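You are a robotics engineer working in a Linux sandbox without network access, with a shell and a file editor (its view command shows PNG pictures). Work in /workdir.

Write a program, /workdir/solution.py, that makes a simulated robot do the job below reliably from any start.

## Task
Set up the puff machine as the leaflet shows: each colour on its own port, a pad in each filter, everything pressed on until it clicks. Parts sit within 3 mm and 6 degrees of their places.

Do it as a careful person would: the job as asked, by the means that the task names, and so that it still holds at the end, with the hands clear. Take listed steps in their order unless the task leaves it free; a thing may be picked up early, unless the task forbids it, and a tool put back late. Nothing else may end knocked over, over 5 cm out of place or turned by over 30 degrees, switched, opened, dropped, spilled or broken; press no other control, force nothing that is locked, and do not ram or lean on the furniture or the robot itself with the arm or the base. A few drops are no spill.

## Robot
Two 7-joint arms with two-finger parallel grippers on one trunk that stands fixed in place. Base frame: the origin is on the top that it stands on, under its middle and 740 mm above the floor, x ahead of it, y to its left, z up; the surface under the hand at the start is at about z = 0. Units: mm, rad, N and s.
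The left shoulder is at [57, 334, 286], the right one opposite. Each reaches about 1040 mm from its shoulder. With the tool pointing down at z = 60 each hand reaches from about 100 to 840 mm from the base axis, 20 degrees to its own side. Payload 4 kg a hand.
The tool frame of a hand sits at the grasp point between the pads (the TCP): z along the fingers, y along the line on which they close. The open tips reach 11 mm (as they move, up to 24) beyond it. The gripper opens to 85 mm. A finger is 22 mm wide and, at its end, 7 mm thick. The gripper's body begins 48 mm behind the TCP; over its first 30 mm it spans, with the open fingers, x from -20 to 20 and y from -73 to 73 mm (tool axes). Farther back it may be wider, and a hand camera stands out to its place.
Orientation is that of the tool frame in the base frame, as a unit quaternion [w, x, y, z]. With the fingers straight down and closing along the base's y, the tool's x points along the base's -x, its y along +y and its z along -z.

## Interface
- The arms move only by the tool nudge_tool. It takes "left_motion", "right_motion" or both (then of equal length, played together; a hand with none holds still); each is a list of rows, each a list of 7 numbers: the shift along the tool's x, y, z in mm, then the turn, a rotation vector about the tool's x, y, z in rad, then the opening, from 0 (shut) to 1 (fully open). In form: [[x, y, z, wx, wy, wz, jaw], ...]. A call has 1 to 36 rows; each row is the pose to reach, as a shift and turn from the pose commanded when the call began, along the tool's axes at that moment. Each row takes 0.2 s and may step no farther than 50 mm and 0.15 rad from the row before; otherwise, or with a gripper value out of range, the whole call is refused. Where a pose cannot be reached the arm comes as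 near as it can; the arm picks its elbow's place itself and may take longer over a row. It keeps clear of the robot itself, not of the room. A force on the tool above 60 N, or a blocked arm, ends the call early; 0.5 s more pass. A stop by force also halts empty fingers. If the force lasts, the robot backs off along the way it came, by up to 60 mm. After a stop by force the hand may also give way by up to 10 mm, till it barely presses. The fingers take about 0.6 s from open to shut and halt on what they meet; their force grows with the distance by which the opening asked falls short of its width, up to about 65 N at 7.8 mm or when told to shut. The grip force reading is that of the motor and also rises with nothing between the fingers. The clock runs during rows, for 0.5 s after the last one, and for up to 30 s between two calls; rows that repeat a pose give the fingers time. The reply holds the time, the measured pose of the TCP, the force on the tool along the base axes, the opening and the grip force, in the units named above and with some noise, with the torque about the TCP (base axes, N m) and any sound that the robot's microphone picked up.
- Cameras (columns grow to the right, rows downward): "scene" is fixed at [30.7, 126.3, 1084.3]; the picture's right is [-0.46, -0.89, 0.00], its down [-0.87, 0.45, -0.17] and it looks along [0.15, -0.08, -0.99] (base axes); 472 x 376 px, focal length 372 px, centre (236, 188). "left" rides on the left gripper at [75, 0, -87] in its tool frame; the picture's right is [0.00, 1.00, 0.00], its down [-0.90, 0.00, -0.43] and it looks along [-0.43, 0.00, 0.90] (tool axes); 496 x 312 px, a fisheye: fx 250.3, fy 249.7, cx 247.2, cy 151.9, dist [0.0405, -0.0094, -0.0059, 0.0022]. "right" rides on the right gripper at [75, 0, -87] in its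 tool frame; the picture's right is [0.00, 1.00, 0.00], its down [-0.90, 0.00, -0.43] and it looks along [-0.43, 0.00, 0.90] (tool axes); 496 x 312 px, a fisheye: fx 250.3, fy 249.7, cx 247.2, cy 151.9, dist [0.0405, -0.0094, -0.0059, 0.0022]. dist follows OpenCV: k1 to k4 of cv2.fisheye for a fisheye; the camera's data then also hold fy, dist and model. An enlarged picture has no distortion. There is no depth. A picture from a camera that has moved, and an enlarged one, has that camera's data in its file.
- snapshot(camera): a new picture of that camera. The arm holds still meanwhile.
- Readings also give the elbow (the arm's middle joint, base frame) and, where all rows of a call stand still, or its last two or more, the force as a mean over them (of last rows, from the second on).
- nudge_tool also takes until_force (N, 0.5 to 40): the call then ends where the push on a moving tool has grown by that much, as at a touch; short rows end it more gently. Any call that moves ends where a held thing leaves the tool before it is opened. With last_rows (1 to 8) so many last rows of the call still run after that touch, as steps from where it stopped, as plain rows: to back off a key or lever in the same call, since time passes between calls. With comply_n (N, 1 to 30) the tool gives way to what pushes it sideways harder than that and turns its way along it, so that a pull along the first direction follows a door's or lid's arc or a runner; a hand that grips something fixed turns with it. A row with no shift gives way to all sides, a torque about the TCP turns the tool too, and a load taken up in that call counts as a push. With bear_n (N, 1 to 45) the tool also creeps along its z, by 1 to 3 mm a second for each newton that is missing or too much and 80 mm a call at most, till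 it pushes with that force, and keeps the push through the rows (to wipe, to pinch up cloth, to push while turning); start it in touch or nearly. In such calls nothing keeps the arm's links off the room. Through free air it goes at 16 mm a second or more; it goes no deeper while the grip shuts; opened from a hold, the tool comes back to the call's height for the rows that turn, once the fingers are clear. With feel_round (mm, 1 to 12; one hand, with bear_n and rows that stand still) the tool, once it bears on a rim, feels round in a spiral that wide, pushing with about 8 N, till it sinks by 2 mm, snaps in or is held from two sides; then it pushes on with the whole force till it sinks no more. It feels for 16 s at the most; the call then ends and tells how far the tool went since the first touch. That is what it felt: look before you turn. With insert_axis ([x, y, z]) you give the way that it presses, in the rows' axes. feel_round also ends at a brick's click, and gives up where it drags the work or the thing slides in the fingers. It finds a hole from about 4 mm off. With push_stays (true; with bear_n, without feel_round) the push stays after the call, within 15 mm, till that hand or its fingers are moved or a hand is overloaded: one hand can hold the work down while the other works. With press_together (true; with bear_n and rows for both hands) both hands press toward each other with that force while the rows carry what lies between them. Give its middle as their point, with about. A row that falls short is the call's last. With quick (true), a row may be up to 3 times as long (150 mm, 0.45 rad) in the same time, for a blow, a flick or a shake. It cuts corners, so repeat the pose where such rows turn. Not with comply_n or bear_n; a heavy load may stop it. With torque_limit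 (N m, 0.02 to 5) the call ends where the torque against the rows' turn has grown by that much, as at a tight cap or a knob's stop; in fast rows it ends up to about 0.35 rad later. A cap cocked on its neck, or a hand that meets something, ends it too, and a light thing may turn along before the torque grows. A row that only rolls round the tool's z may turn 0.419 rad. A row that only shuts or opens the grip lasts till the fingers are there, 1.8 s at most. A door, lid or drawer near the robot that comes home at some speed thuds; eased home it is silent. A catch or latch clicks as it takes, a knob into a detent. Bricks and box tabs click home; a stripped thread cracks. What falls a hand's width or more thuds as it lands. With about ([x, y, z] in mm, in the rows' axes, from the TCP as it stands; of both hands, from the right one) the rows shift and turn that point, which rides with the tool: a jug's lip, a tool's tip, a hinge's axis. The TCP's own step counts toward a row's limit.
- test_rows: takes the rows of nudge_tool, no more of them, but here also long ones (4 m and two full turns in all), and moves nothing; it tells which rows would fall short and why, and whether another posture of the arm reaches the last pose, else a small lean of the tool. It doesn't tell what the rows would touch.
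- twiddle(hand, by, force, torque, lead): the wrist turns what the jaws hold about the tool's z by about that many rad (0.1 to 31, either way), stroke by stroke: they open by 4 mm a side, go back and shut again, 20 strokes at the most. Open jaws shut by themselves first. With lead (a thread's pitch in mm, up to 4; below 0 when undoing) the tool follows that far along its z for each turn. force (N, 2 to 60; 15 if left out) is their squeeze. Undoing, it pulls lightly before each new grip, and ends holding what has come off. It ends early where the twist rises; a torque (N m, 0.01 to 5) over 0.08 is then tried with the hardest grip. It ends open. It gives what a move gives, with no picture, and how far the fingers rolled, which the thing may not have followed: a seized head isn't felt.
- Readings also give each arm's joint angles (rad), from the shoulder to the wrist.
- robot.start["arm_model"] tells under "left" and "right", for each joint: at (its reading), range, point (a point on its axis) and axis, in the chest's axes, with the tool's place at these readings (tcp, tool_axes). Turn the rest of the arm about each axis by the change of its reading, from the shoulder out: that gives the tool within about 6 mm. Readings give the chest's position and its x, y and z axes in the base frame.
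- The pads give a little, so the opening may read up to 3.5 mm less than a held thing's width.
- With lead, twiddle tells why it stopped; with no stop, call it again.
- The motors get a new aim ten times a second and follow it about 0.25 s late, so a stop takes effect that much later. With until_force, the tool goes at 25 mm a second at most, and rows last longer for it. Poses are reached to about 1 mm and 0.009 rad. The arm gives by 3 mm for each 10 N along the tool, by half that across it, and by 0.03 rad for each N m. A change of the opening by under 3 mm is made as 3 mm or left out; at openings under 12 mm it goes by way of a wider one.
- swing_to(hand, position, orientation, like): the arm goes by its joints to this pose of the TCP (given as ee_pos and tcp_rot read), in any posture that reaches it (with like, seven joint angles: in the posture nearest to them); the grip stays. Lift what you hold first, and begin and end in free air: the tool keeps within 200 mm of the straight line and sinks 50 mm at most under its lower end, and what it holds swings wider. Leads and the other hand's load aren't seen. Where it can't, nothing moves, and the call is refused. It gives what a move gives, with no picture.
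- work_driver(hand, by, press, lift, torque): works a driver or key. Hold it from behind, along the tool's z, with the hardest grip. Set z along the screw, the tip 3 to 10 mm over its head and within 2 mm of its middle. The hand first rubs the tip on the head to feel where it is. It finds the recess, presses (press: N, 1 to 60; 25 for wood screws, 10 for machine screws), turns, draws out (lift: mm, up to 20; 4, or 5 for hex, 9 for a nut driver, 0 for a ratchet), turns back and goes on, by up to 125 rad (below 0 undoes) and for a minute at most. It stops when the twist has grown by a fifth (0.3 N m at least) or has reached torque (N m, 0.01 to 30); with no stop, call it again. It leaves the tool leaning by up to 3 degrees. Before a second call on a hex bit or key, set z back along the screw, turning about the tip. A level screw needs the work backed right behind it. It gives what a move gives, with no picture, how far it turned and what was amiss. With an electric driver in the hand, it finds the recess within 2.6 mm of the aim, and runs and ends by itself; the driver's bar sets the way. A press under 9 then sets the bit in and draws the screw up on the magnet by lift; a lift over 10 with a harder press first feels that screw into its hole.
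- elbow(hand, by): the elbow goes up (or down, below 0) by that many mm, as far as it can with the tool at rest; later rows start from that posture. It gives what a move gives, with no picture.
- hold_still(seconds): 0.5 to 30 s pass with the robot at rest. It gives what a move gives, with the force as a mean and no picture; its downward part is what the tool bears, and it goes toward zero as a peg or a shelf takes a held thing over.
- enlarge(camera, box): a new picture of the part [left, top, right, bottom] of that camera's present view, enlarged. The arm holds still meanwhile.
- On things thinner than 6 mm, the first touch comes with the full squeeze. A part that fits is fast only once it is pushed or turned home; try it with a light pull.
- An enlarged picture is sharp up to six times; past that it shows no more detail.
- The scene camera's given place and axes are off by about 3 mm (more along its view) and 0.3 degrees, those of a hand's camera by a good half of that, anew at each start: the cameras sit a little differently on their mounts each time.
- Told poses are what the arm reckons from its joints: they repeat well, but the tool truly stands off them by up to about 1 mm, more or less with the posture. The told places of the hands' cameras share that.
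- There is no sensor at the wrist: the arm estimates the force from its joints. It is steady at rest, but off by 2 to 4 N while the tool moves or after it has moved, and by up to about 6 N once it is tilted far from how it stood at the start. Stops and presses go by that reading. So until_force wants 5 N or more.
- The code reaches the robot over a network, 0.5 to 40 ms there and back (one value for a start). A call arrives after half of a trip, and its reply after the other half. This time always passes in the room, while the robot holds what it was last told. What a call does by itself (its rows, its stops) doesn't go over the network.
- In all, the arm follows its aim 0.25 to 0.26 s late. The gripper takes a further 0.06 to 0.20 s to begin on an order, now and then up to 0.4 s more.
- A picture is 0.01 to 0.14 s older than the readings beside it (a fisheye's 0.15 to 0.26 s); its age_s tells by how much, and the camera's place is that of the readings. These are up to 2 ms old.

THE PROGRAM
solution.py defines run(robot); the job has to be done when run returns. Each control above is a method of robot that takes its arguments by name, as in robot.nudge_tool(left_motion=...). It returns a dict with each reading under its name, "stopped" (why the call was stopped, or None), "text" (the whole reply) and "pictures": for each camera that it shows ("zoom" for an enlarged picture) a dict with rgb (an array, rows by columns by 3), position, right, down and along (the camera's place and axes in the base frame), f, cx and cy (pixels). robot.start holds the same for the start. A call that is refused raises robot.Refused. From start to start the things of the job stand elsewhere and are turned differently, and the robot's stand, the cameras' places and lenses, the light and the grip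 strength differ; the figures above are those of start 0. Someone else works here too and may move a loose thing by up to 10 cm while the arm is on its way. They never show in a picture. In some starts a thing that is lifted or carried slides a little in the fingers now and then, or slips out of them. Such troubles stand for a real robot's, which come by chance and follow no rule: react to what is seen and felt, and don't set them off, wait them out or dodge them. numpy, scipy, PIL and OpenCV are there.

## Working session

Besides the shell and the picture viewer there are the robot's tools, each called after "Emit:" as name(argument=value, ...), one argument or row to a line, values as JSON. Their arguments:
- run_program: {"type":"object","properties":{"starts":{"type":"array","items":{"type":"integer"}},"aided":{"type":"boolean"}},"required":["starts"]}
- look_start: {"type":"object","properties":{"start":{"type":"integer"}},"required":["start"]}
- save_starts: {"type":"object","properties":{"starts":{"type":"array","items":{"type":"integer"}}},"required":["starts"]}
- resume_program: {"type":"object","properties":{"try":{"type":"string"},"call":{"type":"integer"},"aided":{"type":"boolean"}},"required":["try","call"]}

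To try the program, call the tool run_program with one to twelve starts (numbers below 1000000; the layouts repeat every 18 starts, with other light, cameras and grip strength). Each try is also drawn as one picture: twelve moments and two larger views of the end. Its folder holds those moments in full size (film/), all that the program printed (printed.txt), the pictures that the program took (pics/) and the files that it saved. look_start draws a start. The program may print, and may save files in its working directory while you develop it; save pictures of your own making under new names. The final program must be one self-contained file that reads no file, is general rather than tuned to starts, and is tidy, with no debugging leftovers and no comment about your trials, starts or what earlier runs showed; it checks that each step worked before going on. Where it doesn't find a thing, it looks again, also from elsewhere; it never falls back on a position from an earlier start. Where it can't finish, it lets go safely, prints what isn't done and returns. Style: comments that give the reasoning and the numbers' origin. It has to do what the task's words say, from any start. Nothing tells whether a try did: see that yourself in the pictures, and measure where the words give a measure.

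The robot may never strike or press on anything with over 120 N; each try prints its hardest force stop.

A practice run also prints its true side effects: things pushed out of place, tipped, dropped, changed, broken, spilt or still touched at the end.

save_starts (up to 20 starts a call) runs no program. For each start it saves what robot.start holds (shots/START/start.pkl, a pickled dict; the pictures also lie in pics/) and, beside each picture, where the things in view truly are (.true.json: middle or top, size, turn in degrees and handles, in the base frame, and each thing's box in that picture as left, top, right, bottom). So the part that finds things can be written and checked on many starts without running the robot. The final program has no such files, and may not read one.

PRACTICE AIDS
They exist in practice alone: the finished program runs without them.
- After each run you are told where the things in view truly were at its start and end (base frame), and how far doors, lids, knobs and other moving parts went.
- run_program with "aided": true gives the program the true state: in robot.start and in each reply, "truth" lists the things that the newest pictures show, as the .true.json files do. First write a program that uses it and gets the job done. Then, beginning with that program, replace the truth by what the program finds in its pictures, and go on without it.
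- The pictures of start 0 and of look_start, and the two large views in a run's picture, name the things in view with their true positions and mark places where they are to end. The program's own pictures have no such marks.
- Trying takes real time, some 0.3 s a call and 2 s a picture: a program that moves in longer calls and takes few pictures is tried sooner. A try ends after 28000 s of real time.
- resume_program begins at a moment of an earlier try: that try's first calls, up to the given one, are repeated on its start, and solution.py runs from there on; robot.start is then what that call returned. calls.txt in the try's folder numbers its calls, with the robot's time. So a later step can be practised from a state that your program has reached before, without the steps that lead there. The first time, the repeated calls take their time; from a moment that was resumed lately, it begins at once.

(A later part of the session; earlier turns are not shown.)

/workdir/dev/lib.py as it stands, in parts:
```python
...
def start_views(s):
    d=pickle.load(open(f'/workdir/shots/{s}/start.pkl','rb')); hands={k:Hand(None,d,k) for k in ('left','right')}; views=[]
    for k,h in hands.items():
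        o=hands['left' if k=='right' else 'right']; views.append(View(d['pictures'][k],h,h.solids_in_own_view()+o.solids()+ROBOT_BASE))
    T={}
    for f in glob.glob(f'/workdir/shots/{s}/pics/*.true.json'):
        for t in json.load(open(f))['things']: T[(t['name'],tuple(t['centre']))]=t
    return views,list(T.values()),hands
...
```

```bash
cd /workdir; cat src/k_job.py
```

```text
# ---------------------------------------------------------------- taking and leaving parts

TOUCH = 8.0         # N: a touch, clear of the 2 to 4 N by which the force reading is off in motion
FIRMEST = 50.0      # N: over the 45 N that a push fit may take, under the arm's own stop at 60 N


class Handler(Planner):
    """Picks parts up and puts them down."""

    def measure(self, thing, view):
        """Brings the records round a loose part up to date. Returns its own."""
        blockers = Space(view.robot_solids + self.solids([thing]))
        seen = thing if thing.kind in IN_BLOCK and thing.tilt < 0.1 and thing.bottom < 24 else fit(
            thing, view, blockers, (4, 3, 2, 1.3, 0.9, 0.7), loose=(8, 8, 3))
        # In or on its socket a part rests on nothing flat, and hardly shows against its own colour.
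        on_stack = any(apart(thing.foot, stack[0].foot) < 12 for stack in self.stacks.values())
        seen = polish(seen, view, blockers) if on_stack else self.rested(seen, view, [thing])
        self.loose.remove(thing)
        if seen.quality > (0.35 if on_stack else 0.5):
            self.note(seen)
        for colour in KINDS:
            if colour != "white" or thing.kind in self.missing(colour):
                self.take_in(view, thing.middle, colour, 70)
        for seen in self.loose:
            if str(seen) == str(thing) and apart(seen.middle, thing.middle) < 35:
                return seen
        self.last_seen[str(thing)] = thing.middle
        raise Trouble(f"the {thing} is no longer where it was")

    def take(self, thing, stance, port=None):
        """Looks at the part from above its grip, then takes and lifts it. Returns the hand."""
        hand = stance.hand
        for _ in range(4):
            hand.set_opening(stance.opening)
            try:
                self.travel(hand, *stance.raised(HOVER))
            except Trouble:
                self.failed_stances.append(stance)
                raise
            thing = self.measure(thing, self.close_up(hand, thing.middle, 60))
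            before, stance = stance, self.plan(thing, port, hands=[hand])
            if stance is None:
                raise Trouble(f"seen from close by, the {thing} has no room for the {hand.side} hand")
            if (np.linalg.norm(stance.position - before.position) < 15
                    and Rotation.from_matrix(before.axes.T @ stance.axes).magnitude() < 0.3):
                break
        else:
            raise Trouble(f"the {thing} looks different each time")
        hold = hand.hold = stance.hold
        hand.opening = stance.opening
        hand.go(*stance.raised(HOVER - 5))
        # The second, short move takes out the first one's error.
        if hand.go(*stance.raised(8), until_force=TOUCH + 2) or hand.go(*stance.raised(0), until_force=TOUCH + 2):
            self.failed_stances.append(stance)
            raise Trouble(f"the fingers met something on their way to the {thing}")
        hand.set_opening(hold.opening)
        if not hand.filled:
            gap = hand.gap
            hand.set_opening(stance.opening)
            self.failed_stances.append(stance)
            raise Trouble(f"the fingers shut to {gap:.1f} mm on the {thing}")
        # The pads centre and square it; for the rest it stays as it lay.
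        part = thing.in_tool(*hand.pose)
        part = part.turned(part.axis * (1, 0, 1) + hold.part.axis * (0, 9, 0))
        part.foot[1] -= part.middle[1]
        hand.load = part
        self.loose.remove(thing)
        stopped = hand.shift(25 * EZ, stride=8) or hand.shift((HOVER - 25) * EZ, stride=25)
        if stopped:
            raise Trouble(f"lifting the {thing} was stopped: {stopped}")
        return hand

    def stance_for_load(self, hand, place, without=()):
        hold = dataclasses.replace(hand.hold, part=hand.load)
        return self.stance(self.obstacles(hand, without), hand, hold, place, inertia=0.25)

    @staticmethod
    def measure_load(hand, view):
        """Where the held part sits in the fingers; it may have slid, or turned about their closing line."""
        position, axes = hand.pose
        held, blockers = hand.load.carried(position, axes), Space(view.robot_solids)
        anchor = float(np.clip((position + (tip_reach(hand.gap) - 10) * axes[:, 2] - held.foot) @ held.axis,
                               *GRIPS[held.kind].wall))
        between_pads = {"anchor": anchor, "square_to": axes[:, 1],
                        "loose_axes": np.column_stack([np.cross(axes[:, 1], held.axis), axes[:, 1], held.axis])}

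        def match(thing):
            """Its sides along the pads look the same however it slid, so only the other edges count."""
            _, across, shift, sure, _ = find_edges(thing, view, 0.8, blockers)
            weight = 1 - (across @ axes[:, 1]) ** 2
            return (weight * sure * (np.abs(shift) < 0.45)).sum() / (weight.sum() + 4)

        best = fit(held, view, blockers, (2, 1.3, 0.9, 0.7), loose=(1, 1, 1.5), wobble=0.03, **between_pads)
        if match(best) < 0.75:
            starts = [held.put(held.at(anchor) - slide * EZ - anchor * axis, axis) for slide in (0, 4, 8, 12, -4)
                      for axis in turn(np.outer((0, 0.07, -0.07, 0.2, -0.2, 0.4, -0.4), axes[:, 1])) @ held.axis]
            other = max((fit(start, view, blockers, loose=(2, 1, 4), wobble=0.1, **between_pads) for start in starts), key=match)
            if match(other) > match(best) + 0.1:
                best = other
        if best.quality < 0.3:
            raise Trouble(f"the {hand.load} does not show in the fingers")
        hand.load = best.in_tool(position, axes)

    @staticmethod
    def let_go(hand, rest, opening):
        """Opens and withdraws; returns the part where it was left. rest is the unloaded force reading."""
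        # The push comes off first (the arm gives 0.35 mm a newton), or the hand would spring on.
        push = (hand.reading("force") - rest)[2]
        if push > 4:
            hand.shift(0.35 * (push - 2) * EZ)
        part = hand.load.carried(*hand.pose)
        hand.set_opening(opening)
        hand.load = None
        hand.shift(HOVER * EZ, stride=20)
        return part

    def set_down(self, hand, port=None):
        """Puts the held part on a bare spot, if it can so that it may be fitted from there."""
        part, options = hand.load, []
        # Upright if it is a disc, else on its side; if need be at a slant, from which it topples.
        tilts = {0: 0, 35: 1, 90: 3, 148: 9} if part.shape.radius > 15 else {90: 0, 75: 2, 60: 4, 115: 4}
        for spot, (tilt, penalty) in itertools.product(self.free_spots()[:3], tilts.items()):
            for heading in np.arange(8 if tilt else 1) * np.pi / 4:
                axis = np.cos(np.radians(tilt)) * EZ + np.sin(np.radians(tilt)) * level(heading)
                place = part.put((spot - axis * part.shape.length / 2) * (1, 1, 0) - part.shape.lowest(axis) * EZ, axis)
                stance = self.stance_for_load(hand, place)
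                if stance:
                    options.append((stance.cost + penalty, stance, place))
        if not options:
            raise Trouble(f"there is nowhere to put the {part} down")
        options.sort(key=lambda option: option[0])
        stance = next((stance for _, stance, place in options[:8] if port and self.plan(place, port)), options[0][1])
        self.travel(hand, *stance.raised(HOVER))
        hand.follow([stance.raised(25)], stride=25)
        rest = hand.reading("force")
        hand.go(*stance.raised(-0.5), until_force=TOUCH)
        self.note(self.let_go(hand, rest, stance.opening))

    def make_room(self, thing, port):
        """Moves the loose neighbour that is in the way, or else the part itself, to a bare spot."""
        near = [other for other in self.loose if other is not thing and apart(other.middle, thing.middle) < 110]
        near.sort(key=lambda other: apart(other.middle, thing.middle))
        for other in [other for other in near if self.plan(thing, port, [other])] + [thing] + near:
            stance = self.plan(other)
            if stance:
                self.set_down(self.take(other, stance), port if other is thing else None)
                return
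        self.measure(thing, self.close_up(self.approach(thing.middle, 230), thing.middle, 60))
        raise Trouble(f"no hand has room to take the {thing}")

    def recover(self):
        """After trouble: the hands go up out of the way and are emptied."""
        for hand in self.hands:
            if hand.load and not hand.filled:
                self.last_seen[str(hand.load)] = hand.load.carried(*hand.pose).middle
                hand.load = None
            if hand.pose[0][2] < 150:
                hand.shift(60 * EZ, stride=15)
            if hand.load:
                self.set_down(hand)


# ---------------------------------------------------------------- fitting parts

class Job(Handler):
    """Fits the parts one by one."""

    def aim(self, hand, port):
        """Brings the held part over its socket and measures both in one picture, so that the
        camera's and the arm's errors drop out. Returns the stance that seats it."""
        kind, stack = hand.load.kind, self.stacks[port]
        seat, sockets = self.seat(kind, port), [thing for thing in stack if thing.kind != "pad"]
        # A seal hardly shows against its cover, so the cover is placed first.
        sockets = sockets[-2:] if kind == "e-cigarette" else sockets[-1:]
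        height = HOVER if seat.shape.radius > 15 else GRIPS[kind].entry + 28
        stance = self.stance_for_load(hand, seat, stack)
        for _ in range(3):
            if stance is None:
                break
            self.travel(hand, *stance.raised(height))
            shown = [hand.load.carried(*hand.pose), *sockets]
            view = self.close_up(hand, np.vstack([hull for thing in shown for hull in thing.hulls(thing.shape.drums)]), 8)
            self.measure_load(hand, view)
            position, axes = hand.pose
            held, offset = hand.load.carried(position, axes), np.zeros(3)
            for socket in sockets:
                blockers = Space(view.robot_solids + self.solids([socket]) + held.solids())
                seen = fit(socket.put(socket.foot + offset, EZ), view, blockers, loose=(1, 1, 0.6), wobble=0.01)
                if seen.quality > 0.35:
                    offset = (seen.at(seen.shape.length) - socket.foot) * (1, 1, 0)
            seat.foot[:2] = stack[0].foot[:2] + offset[:2]
            if kind == "cover" and colour_share(stack[-1], view, Space(view.robot_solids + held.solids())) < 0.4:
                self.last_seen["pad"] = stack.pop().middle
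                raise Trouble(f"the pad is no longer in the {port} cup")
            axes = shortest_turn(held.axis, EZ) @ axes
            stance = dataclasses.replace(stance, position=seat.foot - axes @ hand.load.foot, axes=axes)
            angles, cost = hand.joints(stance.position, axes)
            if cost + self.crowding(self.obstacles(hand, stack), hand, angles, hand.gap) == np.inf:
                stance = self.stance_for_load(hand, seat, stack)
            elif held.tilt < 0.07 and apart(held.foot, seat.foot) < 6:
                return stance
        raise Trouble(f"the {hand.load} can't be fitted as it sits in the fingers")

    @staticmethod
    def press(hand, rest, deepest, steer):
        """Pushes down in small steps till it snaps.

        Under load the arm wanders outward by 0.1 mm a newton. A socket that holds the hand is
        yielded to; a part that would cock instead needs the hand steered back onto its line.
        """
        line = hand.pose[0]
        while not hand.snapped and hand.pose[0][2] > deepest:
            force = hand.reading("force") - rest
            # The arm gives 0.15 mm a newton across the tool; two thirds of that per step don't overshoot.
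            aside = 0.1 * np.sign(force) * np.maximum(np.abs(force) - 2.5, 0) + steer * (line - hand.pose[0])
            if force[2] > FIRMEST or hand.shift(np.clip(aside, -1.2, 1.2) * (1, 1, 0) - 2 * EZ):
                break

    def insert(self, hand, port):
        """Sets the held part into its socket and, if the grip allows, presses it home."""
        kind = hand.load.kind
        entry = GRIPS[kind].entry
        for attempt in range(3):
            stance = self.aim(hand, port)
            hand.follow([stance.raised(entry + 14)], stride=25)
            hand.go(*stance.raised(entry + 5))
            rest, hand.snapped = hand.reading("force"), False
            hand.go(*stance.raised(-1.5), until_force=TOUCH)
            touch = hand.pose[0][2]
            # The chamfers take up the first 2 mm; a touch higher than that is on the rim.
            inside = touch - stance.position[2] < entry - 2.2
            if not inside:
                way = (-EZ @ hand.pose[1]).tolist()
                hand.follow([hand.pose], bear_n=TOUCH + 2, feel_round=4, insert_axis=way)
                inside = hand.snapped or touch - hand.pose[0][2] > 1.5
            # A pad only lies in its cup, and a seal would turn in its slanted grip.
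            if inside and kind not in ("pad", "seal"):
                self.press(hand, rest, stance.position[2] - 4, steer=0.8 * (kind in IN_BLOCK))
            # A loose e-cigarette wouldn't stand.
            if hand.snapped or (inside and kind != "e-cigarette"):
                self.let_go(hand, rest, stance.opening)
                return
            hand.shift(30 * EZ, stride=10)
        raise Trouble(f"the {hand.load} does not go into its socket")

    def press_on_top(self, kind, port):
        """Presses a part that stands in its socket home with the flat of the shut fingertips."""
        seat, entry = self.seat(kind, port), GRIPS[kind].entry
        top = seat.shape.outline[-1, 1] if kind == "cup" else seat.shape.length
        hold = Hold(seat.put((tip_reach(0) + top) * EZ, -EZ), 0, 0, 0)
        stances = [self.stance(self.obstacles(hand, self.stacks[port]), hand, hold, seat, inertia=0.25) for hand in self.hands]
        stance = min(filter(None, stances), key=lambda stance: stance.cost, default=None)
        if stance is None:
            raise Trouble(f"no hand gets straight over the {seat}")
        hand = stance.hand
        hand.set_opening(0)
        self.stacks[port].append(seat.put(seat.foot + entry * EZ, EZ))
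        try:
            self.travel(hand, *stance.raised(entry + 30))
        finally:
            self.stacks[port].pop()
        hand.go(*stance.raised(entry + 5))
        rest, hand.snapped = hand.reading("force"), False
        hand.go(*stance.raised(-1.5), until_force=TOUCH)
        self.press(hand, rest, stance.position[2] - 4, steer=1.0)
        hand.shift((0.35 * FIRMEST + 50) * EZ, stride=15)
        hand.set_opening(FULL_GAP / 2)
        return hand

    def inspect(self, hand, kind, port):
        """Looks whether the part sits at its place; if not, it counts as loose again."""
        seat = self.seat(kind, port)
        view = self.close_up(hand, np.vstack(seat.hulls(seat.shape.drums)), 25)
        blockers = Space(view.robot_solids + self.solids())
        seen = fit(seat, view, blockers, loose=(3, 3, 3), wobble=0.1)
        if hand.snapped:
            return seen
        seen = polish(seen, view, blockers)
        # Tighter than the task's 3 mm and 6 degrees by what the picture may be off.
        if seen.quality > 0.35 and np.linalg.norm(seen.foot - seat.foot) < 2.7 and seen.tilt < 0.08:
            return seen
        if seen.quality > 0.35:
            self.note(seen)
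        self.last_seen[str(seat)] = seat.middle
        raise Trouble(f"the {seat} does not sit at its place")

    def attempt(self, kind, port):
        """One go at a step: fits the part, or makes room for taking it."""
        seat = self.seat(kind, port)
        if not any(str(thing) == str(seat) for thing in self.loose):
            self.search(kind, seat.colour, self.last_seen.pop(str(seat), None))
        plans = [(thing, self.plan(thing, port)) for thing in self.loose if str(thing) == str(seat)]
        if not plans:
            raise Lost(f"the {seat} is not to be seen")
        thing, stance = min(plans, key=lambda pair: pair[1].cost if pair[1] else np.inf)
        if stance is None:
            self.make_room(thing, port)
            return
        hand = self.take(thing, stance, port)
        self.insert(hand, port)
        if kind != "pad" and not hand.snapped:
            hand = self.press_on_top(kind, port)
        self.inspect(hand, kind, port)
        self.stacks[port].append(seat)

    def undone(self):
        return [(kind, port) for kind, port in STEPS if all(thing.kind != kind for thing in self.stacks.get(port, []))]

    def assemble(self):
        """Goes through the steps in their order; a port is left as it is once a step on it won't work."""
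        patience, troubled = dict.fromkeys(STEPS, 12), False
        while True:
            given_up = {port for kind, port in self.undone() if patience[kind, port] <= 0}
            steps = [(kind, port) for kind, port in self.undone() if port not in given_up]
            if not steps:
                return
            patience[steps[0]] -= 1
            try:
                if troubled:
                    self.recover()
                troubled = False
                self.attempt(*steps[0])
            except Trouble as trouble:
                print(f"Trying again: {trouble}.")
                patience[steps[0]] -= 4 * isinstance(trouble, Lost)
                troubled = True

    def finish(self):
        """Leaves the hands empty and clear, and tells what isn't done."""
        for action in [self.recover] + [functools.partial(self.rest, hand) for hand in self.hands]:
            try:
                action()
            except Trouble as trouble:
                print(f"At the end {trouble}.")
        for kind, port in self.undone():
            print(f"Not done: the {kind} over the {port} port.")


def run(robot):
    work(Job(robot))


def work(job):
    try:
        job.survey()
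        job.assemble()
    except Trouble as trouble:
        print(f"Giving up: {trouble}.")
    job.finish()
```

```bash
cd /workdir; cat dev/x_log.py dev/x_run.py dev/state.py dev/sub.py dev/lib.py dev/replay.py dev/pics.py dev/calls.py dev/build.py
```

```text
class Recorder:
    """dev: logs replies for offline replay"""
    def __init__(s,robot):
        s.r=robot; s.start=robot.start; s.Refused=robot.Refused; s.log=[s.strip(robot.start)]; s.truth={}; s.states=[]; s.see(robot.start)
    def see(s,r):
        T=r.get('truth',[]); names={t['name'] for t in T if t['name'] not in ('filter pad','parts block')}
        s.truth={k:v for k,v in s.truth.items() if k[0] not in names}
        for t in T: s.truth[(t['name'],tuple(t['centre']))]=t
    def strip(s,r):
        r=dict(r); r['pictures']={k:{a:b for a,b in p.items() if a!='rgb'} for k,p in r.get('pictures',{}).items()}; return r
    def __getattr__(s,n):
        def f(**k):
            try: r=getattr(s.r,n)(**k)
            except s.Refused as e:
                print('REFUSED',n,e); s.log.append({'refused':str(e),'control':n}); raise
            s.log.append({**s.strip(r),'control':n,'args':k}); s.see(r)
            if r.get('stopped') and not k.get('until_force') and not k.get('feel_round'): print('   stop:',len(s.log)-1,r['stopped'][:110])
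            return r
        return f
    def save(s):
        import pickle; pickle.dump(s.log,open('log.pkl','wb')); pickle.dump(s.states,open('states.pkl','wb'))
def truth_of(rec,th):
    name={'cup':'filter cup','cover':'filter cover'}.get(th.kind,th.kind); name={'pad':'filter pad','flow tube':'flow tube'}.get(th.kind,f'{th.colour} {name}')
    T=[t for t in rec.truth.values() if t['name']==name]
    return min(T,key=lambda t:apart(t['centre'],th.middle)) if T else None
def against(rec,th):
    t=truth_of(rec,th); s=f'{th} q{th.quality:.2f} tilt {np.degrees(th.tilt):.0f}'
    return s+(f"/{t['tilt']} d{(th.middle-t['centre']).round(1).tolist()}" if t else f' at {th.middle.round(1).tolist()}')

def trace(job,rec):
    import time
    def wrap(name,after):
        f=getattr(job,name)
        def g(*a,**k):
            k0=len(rec.log); r=f(*a,**k); after(r,k0,*a); return r
        setattr(job,name,g)
    def slant(p): return round(np.degrees(np.arctan2(p.axis[0],-p.axis[2])),1)
    def lean(axes): return round(np.degrees(np.arccos(-axes[2,2])))
    wrap('measure',lambda r,k0,*a: print(f'  [{k0}] seen',against(rec,r),file=LOG))
    wrap('take',lambda h,k0,*a: print(f'  [{k0}] took {h.load} {h.side} slant {slant(h.load)} lean {lean(h.pose[1])} gap {h.gap} open {a[1].opening:.0f} cost {a[1].cost:.1f} foot {h.load.foot.round(1)}',file=LOG))
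    def ml(r,k0,h,v):
        held=h.load.carried(*h.pose); print(f'  [{k0}] load slant {slant(h.load)} foot {h.load.foot.round(1)} gap {h.gap}',against(rec,held),file=LOG)
    wrap('measure_load',ml)
    def aim(s,k0,h,c):
        foot=s.position+s.axes@h.load.foot; print(f'  [{k0}] aim lean {lean(s.axes)} socket-port {(foot-job.stacks[c][0].foot)[:2].round(1)}',file=LOG); job._st=s
    wrap('aim',aim)
    def curve(k0,h):
        z=job._st.position if h.load else np.array([0,0,job._deep+4])
        return ' '.join(f"{r[h.side+'_ee_pos'][2]-z[2]:.1f}:{r[h.side+'_force'][2]:.0f}({r[h.side+'_force'][0]:.0f},{r[h.side+'_force'][1]:.0f})"+('*' if 'snap' in r['text'] else '') for r in rec.log[k0:] if 'clock' in r)
    def ins(r,k0,h,*a):
        for k in range(k0,len(rec.log)):
            r=rec.log[k]; ar=r.get('args',{})
            if ar.get('until_force') or ar.get('feel_round'): print(f"  [{k}] {'feel' if ar.get('feel_round') else 'touch'} at",(np.array(r[h.side+'_ee_pos'])-job._st.position).round(1),r['stopped'] if ar.get('feel_round') else '',file=LOG)
    wrap('insert',ins)
    _s=job.stance
    wrap('press',lambda r,k0,h,*a: setattr(job,'_deep',a[1]) or print(f'  [{k0}] press',curve(k0-2,h),file=LOG))
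    wrap('inspect',lambda r,k0,*a: print(f'  [{k0}] inspect',r and against(rec,r),r and (r.foot-job.seat(r.kind,a[2]).foot).round(1),(truth_of(rec,job.seat(a[1],a[2])) or {}).get('centre'),file=LOG))
    wrap('set_down',lambda r,k0,*a: print(f'[{k0}] set down {job.loose[-1]} at {job.loose[-1].middle.round()}'))
    wrap('search',lambda r,k0,*a: print(f'[{k0}..{len(rec.log)}] search',a[:2]))
    def sv(r,k0):
        print('cams',[h.camera_error.round(4).tolist() for h in job.hands],[f.kind for f in job.fixtures],{c:s[0].foot.round(1).tolist() for c,s in job.stacks.items()},file=LOG)
        k=job.indoors@job.table_axes; print('table',(np.array([k.min(0),k.max(0)])@job.table_axes.T)[:,:2].round().tolist(),'rests',[round(a[0],1) for a in job.rests.values()],file=LOG)
        for th in job.loose: print('  ',against(rec,th),file=LOG)
    wrap('survey',sv)
    wrap('attempt',lambda r,k0,*a: print(f'[{k0}..{len(rec.log)}] done',a,'t',job.hands[0].readings['clock'],file=LOG))
    th=lambda t:(t.kind,t.colour,t.foot.copy(),t.axis.copy(),t.quality)
    def snap(name):
        f=getattr(job,name)
        def g(*a,**k):
            rec.states.append(dict(name=name,k=len(rec.log),args=[th(x) if isinstance(x,Thing) else x.side if isinstance(x,Hand) else x if isinstance(x,str) else None for x in a],
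                fix=[(x.kind,x.place,x.size) for x in job.fixtures],loose=[th(t) for t in job.loose],stacks={c:[th(t) for t in s] for c,s in job.stacks.items()},indoors=job.indoors,axes=job.table_axes,
                rests=list(job.rests.values()),readings={a:b for a,b in job.hands[0].readings.items() if a not in('pictures','arm_model','truth','text')},cams=[(h.camera_error,h.colour_cast) for h in job.hands],
                loads=[(h.load and th(h.load),h.opening,h.hold and (th(h.hold.part),h.hold.width,h.hold.opening,h.hold.gap,h.hold.cost,h.hold.fitting)) for h in job.hands],last_seen=dict(job.last_seen)))
            try: return f(*a,**k)
            except Trouble as e:
                if name=='attempt': print(f'[..{len(rec.log)}] TROUBLE',e,file=LOG)
                raise
        setattr(job,name,g)
    for n in('attempt','measure','measure_load','inspect','recover','search','aim'): snap(n)

def run(robot):
    import time
    global LOG
    LOG=open('trace.txt','w')
    rec=Recorder(robot); job=Job(rec); t=time.process_time(); trace(job,rec)
    try: work(job)
    finally:
        rec.save(); print('cpu',round(time.process_time()-t),'snaps',sum('snap' in r.get('text','') for r in rec.log),'swings',sum(r.get('control')=='swing_to' for r in rec.log)); LOG.close()
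# states(run): the saved states; job_at(run,state): a Job as it was then; job.robot replays from there
exec(open('/workdir/dev/grab.py').read())
def states(run): return pickle.load(open(f'/workdir/runs/{run}/states.pkl','rb'))
mk=lambda t:Thing(*t[:4]).rated(t[4])
def job_at(run,d,fake=None):
    fake=fake or Fake(run); fake.k=d['k']-1; job=Job(fake); job.fake=fake
    for k,p,s in d['fix']: x=Fixture(k,p); x.size=s; job.fixtures.append(x)
    job.loose=[mk(t) for t in d['loose']]; job.stacks={c:[mk(t) for t in s] for c,s in d['stacks'].items()}; job.indoors=d['indoors']; job.table_axes=d['axes']
    job.rests=dict(zip(job.hands,d['rests'])); job.hands[0].readings.update(d['readings']); job.last_seen=dict(d['last_seen'])
    for h,(e,c),(l,o,hold) in zip(job.hands,d['cams'],d['loads']):
        h.camera_error,h.colour_cast=e,c; h.load=l and mk(l); h.opening=o; h.hold=hold and Hold(mk(hold[0]),*hold[1:])
    return job
def view_at(job,k):
    r=job.fake.reply(k); h=job.hands[r['args']['camera']=='right']
    v=View(list(r['pictures'].values())[0],h,h.solids_in_own_view()+job.other(h).solids()+ROBOT_BASE); v.truth=r.get('truth',[]); return v
def true_name(th):
    name={'cup':'filter cup','cover':'filter cover'}.get(th.kind,th.kind); return {'pad':'filter pad','flow tube':'flow tube'}.get(th.kind,f'{th.colour} {name}')
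def versus(th,truth):
    T=[t for t in truth if t['name']==true_name(th)]; s=f'q{th.quality:.2f} tilt {np.degrees(th.tilt):.1f}'
    if not T: return s
    t=min(T,key=lambda t:np.linalg.norm(t['centre']-th.middle)); return s+f"/{t['tilt']} d{(th.middle-t['centre']).round(1).tolist()}"
def sub(f,a,b,n=1):
    f='/workdir/'+f; s=open(f).read(); assert s.count(a)==n,(f,a,s.count(a)); open(f,'w').write(s.replace(a,b))
def between(f,a,b,new):
    f='/workdir/'+f; s=open(f).read(); i=s.index(a); j=s.index(b,i) if b else len(s); open(f,'w').write(s[:i]+new+s[j:])
import sys,json,glob,pickle,time
sys.path.insert(0,'/workdir/dev')
for f in sorted(glob.glob('/workdir/src/*.py')): exec(compile(open(f).read(),f,'exec'))
np.set_printoptions(precision=2,suppress=True,linewidth=170)
def tile(ims,cols):
    ims=[cv2.cvtColor(i,cv2.COLOR_GRAY2BGR) if i.ndim==2 else i for i in ims]
    H=max(i.shape[0] for i in ims); W=max(i.shape[1] for i in ims); rows=(len(ims)+cols-1)//cols
    M=np.zeros((rows*H,cols*W,3),np.uint8)
    for k,i in enumerate(ims): M[k//cols*H:k//cols*H+i.shape[0],k%cols*W:k%cols*W+i.shape[1]]=i
    return M
def u8(a,s=1,o=0): return np.clip(a*s+o,0,255).astype(np.uint8)
def pano(run):
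    out,truth=pickle.load(open(glob.glob(f'/workdir/runs/{run}/out.pkl')[0],'rb')); rd={}
    hands={s:Hand(None,rd,s) for s in ('left','right')}; views=[]
    for side,pic,st in out:
        rd.update(st); h=hands[side]; o=hands['left' if side=='right' else 'right']
        views.append(View(pic,h,h.solids_in_own_view()+o.solids()+ROBOT_BASE))
    return views,truth,hands
def loadpic(f):
    c=json.load(open(f+'.json')); c={k:(np.array(v) if isinstance(v,list) else v) for k,v in c.items()}
    c['rgb']=cv2.imread(f+'.png')[:,:,::-1].copy(); return c
def cast_of(views):
    px=np.vstack([v.picture['rgb'][(v.free>0)&(v.picture['rgb'].min(2)>40)][::7] for v in views]).astype(float); return np.median(px/px.mean(1,keepdims=True),0)
def wb(views):
    for h in {v.hand for v in views}:
        vs=[v for v in views if v.hand is h]; h.colour_cast=cast_of(vs)
        for v in vs: v.balance(h.colour_cast)
def start_views(s):
    d=pickle.load(open(f'/workdir/shots/{s}/start.pkl','rb')); hands={k:Hand(None,d,k) for k in ('left','right')}; views=[]
    for k,h in hands.items():
        o=hands['left' if k=='right' else 'right']; views.append(View(d['pictures'][k],h,h.solids_in_own_view()+o.solids()+ROBOT_BASE))
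    T={}
    for f in glob.glob(f'/workdir/shots/{s}/pics/*.true.json'):
        for t in json.load(open(f))['things']: T[(t['name'],tuple(t['centre']))]=t
    return views,list(T.values()),hands
def overlay(view,things,blockers=None,sc=1):
    im=view.picture['rgb'][:,:,::-1].copy(); im=u8(255*(im/255.)**0.75)
    for th in things:
        P,M,s,sure,outer=find_edges(th,view,0.7,blockers or Space(ROBOT_BASE[:1]))
        for u,w,o,d in zip(view.project(P),sure,outer,s):
            cv2.circle(im,(int(u[0]),int(u[1])),1,((0,255,255) if o else (255,255,0)) if w>0.5 and abs(d)<0.4 else (255,0,255),-1)
    return im
# offline replay of a logged run: exec after lib
import os
class Diverged(Exception): pass
class Fake:
    class Refused(Exception): pass
    def __init__(s,run,stop=None):
        s.dir=f'/workdir/runs/{run}'; s.log=pickle.load(open(s.dir+'/log.pkl','rb')); s.k=0; s.stop=stop
        files=sorted(f for f in glob.glob(s.dir+'/pics/*.png') if not os.path.basename(f).startswith('000'))
        files.sort(key=lambda f:int(os.path.basename(f).split('_')[0]))
        s.files={}; 
        for k,r in enumerate(s.log[1:],1):
            if r.get('control') in('snapshot','enlarge') and 'refused' not in r: s.files[k]=files.pop(0)
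        s.start=s.log[0]
    def reply(s,k):
        r=dict(s.log[k])
        if k in s.files:
            r['pictures']={n:{**p,'rgb':cv2.imread(s.files[k])[:,:,::-1].copy()} for n,p in r['pictures'].items()}
        return r
    def __getattr__(s,n):
        def f(**a):
            s.k+=1
            if s.k>=len(s.log) or (s.stop and s.k>s.stop) or s.log[s.k]['control']!=n: raise Diverged(f'{s.k} {n}')
            if 'refused' in s.log[s.k]: raise s.Refused(s.log[s.k]['refused'])
            return s.reply(s.k)
        return f
def truth_all(fake):
    T={}
    for r in fake.log:
        for t in r.get('truth',[]): T[(t['name'],tuple(np.round(t['centre'])))]=t
    return list(T.values())
# pics.py run cols scale call... : montage of the pictures taken at (or just after) these calls
import sys; args=sys.argv[1:]
exec(open('/workdir/dev/lib.py').read()); exec(open('/workdir/dev/replay.py').read())
ims=[]; cols,sc=int(args[0]),float(args[1])
for a in args[2:]:
    if '_' in a: fake=Fake(a); continue
    k=min(j for j in fake.files if j>=int(a)); im=cv2.imread(fake.files[k]); im=cv2.resize(im,None,fx=sc,fy=sc,interpolation=cv2.INTER_AREA if sc<1 else cv2.INTER_CUBIC)
    cv2.putText(im,f'{fake.dir.split("/")[-1]} {k}',(3,12),0,0.45,(0,255,255),1); ims.append(im)
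cv2.imwrite('/tmp/a.png',tile(ims,cols))
import sys,pickle,numpy as np
log=pickle.load(open(f'/workdir/runs/{sys.argv[1]}/log.pkl','rb'))
for k in range(int(sys.argv[2]),min(int(sys.argv[3])+1,len(log))):
    r=log[k]; a=r.get('args',{}); side=a.get('hand') or a.get('camera') or ('left' if 'left_motion' in a else 'right' if 'right_motion' in a else side if 'side' in dir() else 'left')
    m=a.get(side+'_motion'); s=f"{k} {r.get('control')} {side} "+(f"n{len(m)} jaw{m[-1][6]*85:.1f} " if m else '')+' '.join(f'{x}={y}' for x,y in a.items() if x not in('left_motion','right_motion','hand','camera','like','position','orientation','box','seconds'))
    if 'clock' in r: s+=f" t{r['clock']} p{r[side+'_ee_pos']} F{r[side+'_force']} gap{r[side+'_finger_gap']} g{r[side+'_grip_force']}"
    if r.get('stopped'): s+=' STOP '+r['stopped']
    s+=' '.join(' | '+l for l in r.get('text','').splitlines() if l.startswith('heard') or len(sys.argv)>4 and not l.startswith(('left_','right_','clock','chest')))
    print(s)
import sys,glob
# build.py [extra dev files]: joins src/*.py (and the extras) into solution.py
parts=[open(f).read() for f in sorted(glob.glob('/workdir/src/*.py'))]+[open(f).read() for f in sys.argv[1:]]
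open('/workdir/solution.py','w').write(''.join(parts))
```

```bash
cd /workdir; ls shots | tr '\n' ' '; cat > /tmp/t.py <<'E'
exec(open('/workdir/dev/lib.py').read())
for s in range(18):
    v,T,h=start_views(s)
    print(s,' | '.join(f"{t['name'].replace('filter ','').replace('e-cigarette','ec').replace('red ','R').replace('green ','G')} {np.round(t['centre']).astype(int).tolist()} {t.get('tilt')}" for t in T if any(k in t['name'] for k in ('seal','cover','cup','pad'))))
print(T[0]); print([t['name'] for t in T])
E
python /tmp/t.py
```

```text
0 1 10 11 12 13 14 15 16 17 2 3 4 5 6 7 8 9 0 pad [234, 426, 7] 0 | pad [345, -349, 7] 0 | Gcup [369, 257, 15] 0 | Gcover [146, -19, 15] 0 | Gseal [419, -344, 10] 90 | Rcup [214, -291, 15] 0 | Rcover [155, 64, 15] 0 | Rseal [396, 390, 9] 90
1 pad [367, 121, 7] 0 | pad [381, -150, 7] 0 | Gcup [262, 101, 15] 34 | Gcover [155, -447, 15] 0 | Gseal [248, -354, 10] 90 | Rcup [367, -194, 15] 0 | Rcover [158, -12, 15] 0 | Rseal [361, 112, 23] 90
2 pad [810, 112, 7] 0 | pad [196, 82, 7] 0 | Gcup [722, -94, 15] 0 | Gcover [532, 208, 15] 0 | Gseal [596, -22, 9] 90 | Rcup [646, 109, 15] 0 | Rcover [916, -159, 15] 0 | Rseal [706, 56, 9] 90
3 pad [508, 16, 7] 0 | pad [211, -300, 7] 0 | Gcup [516, 65, 15] 34 | Gcover [465, -137, 15] 0 | Gseal [420, -368, 10] 90 | Rcup [474, -30, 15] 0 | Rcover [219, -57, 15] 0 | Rseal [283, 428, 9] 90
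4 pad [139, 274, 7] 0 | pad [260, -237, 7] 0 | Gcup [354, 247, 16] 37 | Gcover [169, 188, 15] 0 | Gseal [346, -362, 10] 90 | Rcup [267, -324, 15] 0 | Rcover [459, 129, 15] 0 | Rseal [195, 375, 9] 90
5 pad [112, 200, 7] 0 | pad [184, -181, 7] 0 | Gcup [435, -23, 15] 0 | Gcover [437, 99, 15] 0 | Gseal [324, -67, 9] 90 | Rcup [232, -46, 15] 0 | Rcover [440, 310, 15] 0 | Rseal [171, 192, 9] 90
6 pad [175, 218, 7] 0 | pad [188, -18, 7] 0 | Gcup [208, 211, 15] 6 | Gcover [425, 57, 15] 0 | Gseal [345, -348, 10] 90 | Rcup [211, 92, 15] 0 | Rcover [195, 498, 15] 0 | Rseal [446, 231, 9] 90
7 pad [229, 361, 7] 0 | pad [128, -36, 7] 0 | Gcup [196, 132, 15] 0 | Gcover [430, 24, 15] 0 | Gseal [216, -114, 10] 90 | Rcup [488, -163, 15] 0 | Rcover [428, 107, 15] 0 | Rseal [168, 57, 9] 90
8 pad [126, 160, 7] 0 | pad [355, -408, 7] 0 | Gcup [246, 319, 15] 0 | Gcover [96, -450, 15] 0 | Gseal [217, -297, 9] 90 | Rcup [357, -512, 15] 0 | Rcover [160, -10, 15] 0 | Rseal [420, -16, 9] 90
9 pad [172, 318, 7] 0 | pad [478, -293, 7] 0 | Gcup [267, 276, 15] 0 | Gcover [167, -163, 15] 0 | Gseal [193, -314, 10] 90 | Rcup [158, 58, 15] 0 | Rcover [266, 184, 15] 0 | Rseal [183, 213, 9] 90
10 pad [218, 35, 7] 0 | pad [209, -199, 7] 0 | Gcup [417, 405, 15] 0 | Gcover [174, -82, 15] 0 | Gseal [322, -414, 10] 90 | Rcup [428, -223, 15] 0 | Rcover [262, 258, 15] 0 | Rseal [445, 95, 9] 90
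11 pad [366, 193, 7] 0 | pad [103, -167, 7] 0 | Gcup [125, 143, 15] 0 | Gcover [372, 47, 15] 0 | Gseal [158, 52, 10] 90 | Rcup [162, -143, 15] 0 | Rcover [138, -21, 15] 0 | Rseal [386, 376, 9] 90
12 pad [157, 115, 7] 0 | pad [287, -486, 7] 0 | Gcup [408, 2, 15] 0 | Gcover [277, -408, 15] 0 | Gseal [152, -323, 10] 90 | Rcup [157, 45, 15] 0 | Rcover [406, 281, 15] 0 | Rseal [389, 132, 9] 90
13 pad [137, 173, 7] 0 | pad [489, -414, 7] 0 | Gcup [410, -204, 15] 0 | Gcover [139, -409, 15] 0 | Gseal [196, -616, 10] 90 | Rcup [207, -248, 15] 0 | Rcover [148, -133, 15] 0 | Rseal [137, 135, 9] 90
14 pad [149, 243, 7] 0 | pad [452, -192, 7] 0 | Gcup [425, 233, 15] 0 | Gcover [204, -8, 15] 0 | Gseal [163, -183, 10] 90 | Rcup [228, -404, 15] 0 | Rcover [422, -40, 15] 0 | Rseal [183, 189, 10] 90
15 pad [206, 380, 7] 0 | pad [433, -45, 7] 0 | Gcup [179, 288, 15] 0 | Gcover [146, -50, 15] 0 | Gseal [161, -219, 10] 90 | Rcup [368, -417, 15] 0 | Rcover [411, 64, 15] 0 | Rseal [319, 414, 9] 90
16 pad [787, 249, 7] 0 | pad [268, -30, 7] 0 | Gcup [571, 167, 15] 0 | Gcover [388, 149, 15] 0 | Gseal [422, 67, 9] 90 | Rcup [490, -44, 15] 0 | Rcover [636, -39, 15] 0 | Rseal [895, 126, 9] 90
17 pad [232, 257, 7] 0 | pad [442, -249, 7] 0 | Gcup [413, 296, 16] 38 | Gcover [419, -97, 15] 0 | Gseal [404, -65, 9] 90 | Rcup [195, -159, 15] 0 | Rcover [202, 117, 15] 0 | Rseal [422, 117, 10] 90
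{'name': 'filter pad', 'centre': [232.0, 257.0, 7.0], 'size': [39.0, 39.0, 14.0], 'yaw': -17.0, 'tilt': 0, 'foot_top_z': [0.0, 14.0], 'box': [195, -119, 229, -92]}
['filter pad', 'filter pad', 'green filter cup', 'green filter cover', 'green seal', 'green e-cigarette', 'red filter cup', 'red filter cover', 'red seal', 'red e-cigarette', 'flow tube', 'puff machine leaflet', 'parts block', 'parts block']
```

```bash
cd /workdir; cat runs/018_start2/trace.txt | cut -c1-260 | head -90; cat runs/018_start2/printed.txt | cut -c1-200 | head -40
```

```text
cams [[1.6494, 1.6036, 1.4547, 0.0026, 0.0019, 0.0005], [-0.5484, 1.3016, -6.2275, -0.0001, -0.0036, -0.0004]] ['machine', 'leaflet', 'block', 'block'] {'red': [541.1, 34.3, 42.0], 'green': [627.0, 34.5, 42.0], 'white': [465.2, 34.1, 42.0]}
table [[-167.0, -382.0], [1185.0, 389.0]] rests [np.float64(0.0), np.float64(0.0)]
   red e-cigarette q0.81 tilt 0/0 d[-1.0, -1.8, 0.0]
   flow tube q0.83 tilt 1/0 d[-0.7, -0.9, 0.0]
   green e-cigarette q0.72 tilt 0/0 d[-2.7, 0.3, -0.0]
   red cover q0.83 tilt 0/0 d[-2.5, 0.6, -0.5]
   red cup q0.82 tilt 0/0 d[-2.3, 0.2, -0.5]
   red seal q0.82 tilt 90/90 d[-2.1, 0.4, 0.4]
   green cover q0.88 tilt 0/0 d[-2.6, -0.9, -0.5]
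   green cup q0.90 tilt 0/0 d[-1.0, 0.2, -0.5]
   green seal q0.88 tilt 90/90 d[0.2, -1.1, 0.4]
   pad q0.74 tilt 0/0 d[-0.4, -1.9, -0.0]
   pad q0.77 tilt 0/0 d[-0.8, -1.1, 0.0]
  [128] seen red cup q0.92 tilt 3/0 d[-0.5, -0.6, -0.3]
  [124] took red cup left slant 0.0 lean 3 gap 49.7 open 66 cost 1.1 foot [-0.5  0.  31.2]
  [137] load slant -2.4 foot [-0.4  0.4 32.5] gap 49.7 red cup q0.85 tilt 2/3 d[-0.7, -0.3, -0.7]
  [134] aim lean 2 socket-port [ 0.7 -0.4]
  [140] press 16.8:0(1,-1) 6.3:-0(1,-1) 6.3:3(-1,1) 6.3:6(-2,1) 6.3:10(-3,2) 6.2:12(-3,3) 4.1:13(-3,3) 4.1:16(-4,2) 3.9:19(-5,3) 3.6:21(-5,3) 3.0:24(-6,4) 2.9:27(-6,4) 2.1:27(-6,4) 2.1:32(-7,5) 2.1:34(-7,4) -1.6:34(-6,4)*
  [139] touch at [0.2 0.9 6.3] 
  [157] inspect red cup q0.91 tilt 3/0 d[-0.4, -1.0, 0.1] [0.4 0.4 0.3] [542.0, 35.0, 59.0]
[124..159] done ('cup', 'red') t 268.4
  [165] seen green cup q0.88 tilt 0/0 d[-0.9, 0.3, -0.5]
  [159] took green cup right slant -0.3 lean 0 gap 49.7 open 66 cost 1.6 foot [ 0.2  0.  30.6]
  [174] load slant -0.5 foot [ 0.4 -0.6 31.3] gap 49.7 green cup q0.88 tilt 0/0 d[-1.3, 0.1, -0.8]
  [171] aim lean 0 socket-port [-0.6  0.7]
  [177] press 16.3:2(1,-1) 7.4:2(0,-0) 7.4:3(2,0) 7.4:7(-0,-0) 7.4:9(-2,-1) 7.3:12(-1,-1) 4.8:11(-1,-3) 4.8:14(-2,-3) 4.7:16(-2,-3) 4.4:19(-3,-4) 4.3:20(-4,-4) 4.1:23(-4,-5) 3.6:25(-6,-5) 3.5:26(-5,-5) 3.4:29(-6,-6) -1.0:27(-5,-5)*
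  [176] touch at [0.3 0.1 7.4] 
  [194] inspect green cup q0.92 tilt 0/0 d[-1.4, 0.3, -0.1] [-0.4  0.8  0.1] [628.0, 35.0, 59.0]
[159..196] done ('cup', 'green') t 310.6
  [201] seen pad q0.77 tilt 0/0 d[-1.4, -1.4, 0.0]
[..206] TROUBLE the fingers shut to 36.4 mm on the pad
[..211] TROUBLE the pad is no longer where it was
  [219] seen pad q0.81 tilt 0/0 d[-1.0, -1.2, -0.0]
  [212] took pad left slant 15.1 lean 15 gap 39.6 open 56 cost 4.0 foot [-10.5   0.   29.5]
  [228] load slant 15.1 foot [-9.5  0.6 30.1] gap 39.6 pad q0.92 tilt 0/0 d[-0.0, -0.6, -0.0]
  [225] aim lean 15 socket-port [ 0.7 -0.4]
  [230] touch at [-0.6  0.1 -0. ] 
  [233] inspect pad q0.93 tilt 0/0 d[0.3, -0.7, -18.7] [ 0.1 -1.   0.3] [541.0, 34.0, 94.0]
[212..235] done ('pad', 'red') t 369.0
  [246] seen pad q0.69 tilt 0/0 d[-0.4, -1.0, 0.0]
  [242] took pad left slant -15.0 lean 15 gap 40.0 open 56 cost 3.5 foot [10.4  0.  30. ]
  [255] load slant -15.1 foot [ 7.7  1.4 30.7] gap 40.0 pad q0.92 tilt 0/0 d[0.1, -1.7, 0.0]
  [252] aim lean 15 socket-port [ 0.6 -1.2]
  [257] touch at [ 0.7 -0.8  0.3] 
  [260] inspect pad q0.95 tilt 0/0 d[-0.2, -1.0, -18.6] [ 0.9 -1.5  0.4] [628.0, 34.0, 94.0]
[235..262] done ('pad', 'green') t 407.4
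  [268] seen red cover q0.88 tilt 0/0 d[-1.8, 0.0, -0.5]
  [262] took red cover right slant 30.1 lean 30 gap 51.5 open 68 cost 3.1 foot [-12.4   0.   24.6]
  [277] load slant 30.3 foot [-12.8   0.6  25.5] gap 51.5 red cover q0.90 tilt 1/1 d[-1.7, -0.5, -1.2]
  [274] aim lean 30 socket-port [0. 0.]
  [280] press 10.1:1(1,-3) 2.0:-0(0,-1) 1.9:2(0,-1) 1.7:6(-1,-2) -0.8:6(-2,-1)*
  [279] touch at [-0.7  0.3  2. ] 
  [286] inspect red cover q0.96 tilt 1/0 d[-2.0, -0.2, -1.8] [-1.3  0.5 -1.6] [542.0, 35.0, 83.0]
[262..288] done ('cover', 'red') t 443.9
  [297] seen green cover q0.88 tilt 0/0 d[-0.1, -1.8, -0.5]
  [288] took green cover left slant 0.2 lean 0 gap 51.8 open 68 cost 1.1 foot [ 0.9  0.  23.3]
  [306] load slant 0.7 foot [ 0.7 -0.9 24.1] gap 51.8 green cover q0.90 tilt 1/1 d[0.2, -0.9, -0.1]
  [303] aim lean 1 socket-port [ 1.  -0.6]
  [309] press 10.3:1(-1,0) 0.3:2(-1,-1) 0.3:5(-2,-0) 0.2:8(-4,0) 0.2:10(-3,1) 0.1:13(-4,2) -0.6:15(-5,2)*
  [308] touch at [0.4 0.  0.3] 
  [317] inspect green cover q0.81 tilt 0/0 d[-0.1, -1.3, -0.2] [ 0.9 -0.8  0. ] [628.0, 35.0, 83.0]
[288..319] done ('cover', 'green') t 483.7
  [323] seen red seal q0.83 tilt 90/90 d[-0.1, -1.0, 0.4]
[..323] TROUBLE no hand has room to take the red seal
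  [327] seen red seal q0.85 tilt 90/90 d[-0.2, -1.0, 0.4]
[..327] TROUBLE no hand has room to take the red seal
  [331] seen red seal q0.85 tilt 90/90 d[-0.2, -1.1, 0.4]
[..331] TROUBLE no hand has room to take the red seal
  [335] seen red seal q0.85 tilt 90/90 d[-0.3, -0.9, 0.4]
[..335] TROUBLE no hand has room to take the red seal
  [339] seen red seal q0.83 tilt 90/90 d[-0.1, -1.0, 0.4]
[..339] TROUBLE no hand has room to take the red seal
  [343] seen red seal q0.84 tilt 90/90 d[-0.4, -1.2, 0.4]
[..343] TROUBLE no hand has room to take the red seal
  [347] seen red seal q0.85 tilt 90/90 d[-0.2, -0.9, 0.4]
[..347] TROUBLE no hand has room to take the red seal
  [351] seen red seal q0.86 tilt 90/90 d[-0.1, -0.9, 0.4]
[..351] TROUBLE no hand has room to take the red seal
  [355] seen red seal q0.86 tilt 90/90 d[0.2, -0.7, 0.4]
[..355] TROUBLE no hand has room to take the red seal
  [359] seen red seal q0.84 tilt 90/90 d[-0.2, -1.2, 0.4]
[..359] TROUBLE no hand has room to take the red seal
  [363] seen red seal q0.84 tilt 90/90 d[-0.2, -1.0, 0.4]
[..363] TROUBLE no hand has room to take the red seal
  [367] seen red seal q0.86 tilt 90/90 d[-0.2, -1.1, 0.4]
[..367] TROUBLE no hand has room to take the red seal
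  [371] seen green seal q0.88 tilt 90/90 d[0.1, -1.0, 0.4]
[..371] TROUBLE no hand has room to take the green seal
  [375] seen green seal q0.86 tilt 90/90 d[0.2, -1.2, 0.4]
[..375] TROUBLE no hand has room to take the green seal
Trying again: the fingers shut to 36.4 mm on the pad.
Trying again: the pad is no longer where it was.
[235..242] search ('pad', 'white')
Trying again: no hand has room to take the red seal.
Trying again: no hand has room to take the red seal.
Trying again: no hand has room to take the red seal.
Trying again: no hand has room to take the red seal.
Trying again: no hand has room to take the red seal.
Trying again: no hand has room to take the red seal.
Trying again: no hand has room to take the red seal.
Trying again: no hand has room to take the red seal.
Trying again: no hand has room to take the red seal.
Trying again: no hand has room to take the red seal.
Trying again: no hand has room to take the red seal.
Trying again: no hand has room to take the red seal.
Trying again: no hand has room to take the green seal.
Trying again: no hand has room to take the green seal.
Trying again: no hand has room to take the green seal.
Trying again: no hand has room to take the green seal.
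Trying again: no hand has room to take the green seal.
Trying again: no hand has room to take the green seal.
Trying again: no hand has room to take the green seal.
Trying again: no hand has room to take the green seal.
Trying again: no hand has room to take the green seal.
Trying again: no hand has room to take the green seal.
Trying again: no hand has room to take the green seal.
Trying again: no hand has room to take the green seal.
Not done: the seal over the red port.
Not done: the seal over the green port.
Not done: the e-cigarette over the red port.
Not done: the e-cigarette over the green port.
cpu 115 snaps 5 swings 16
```

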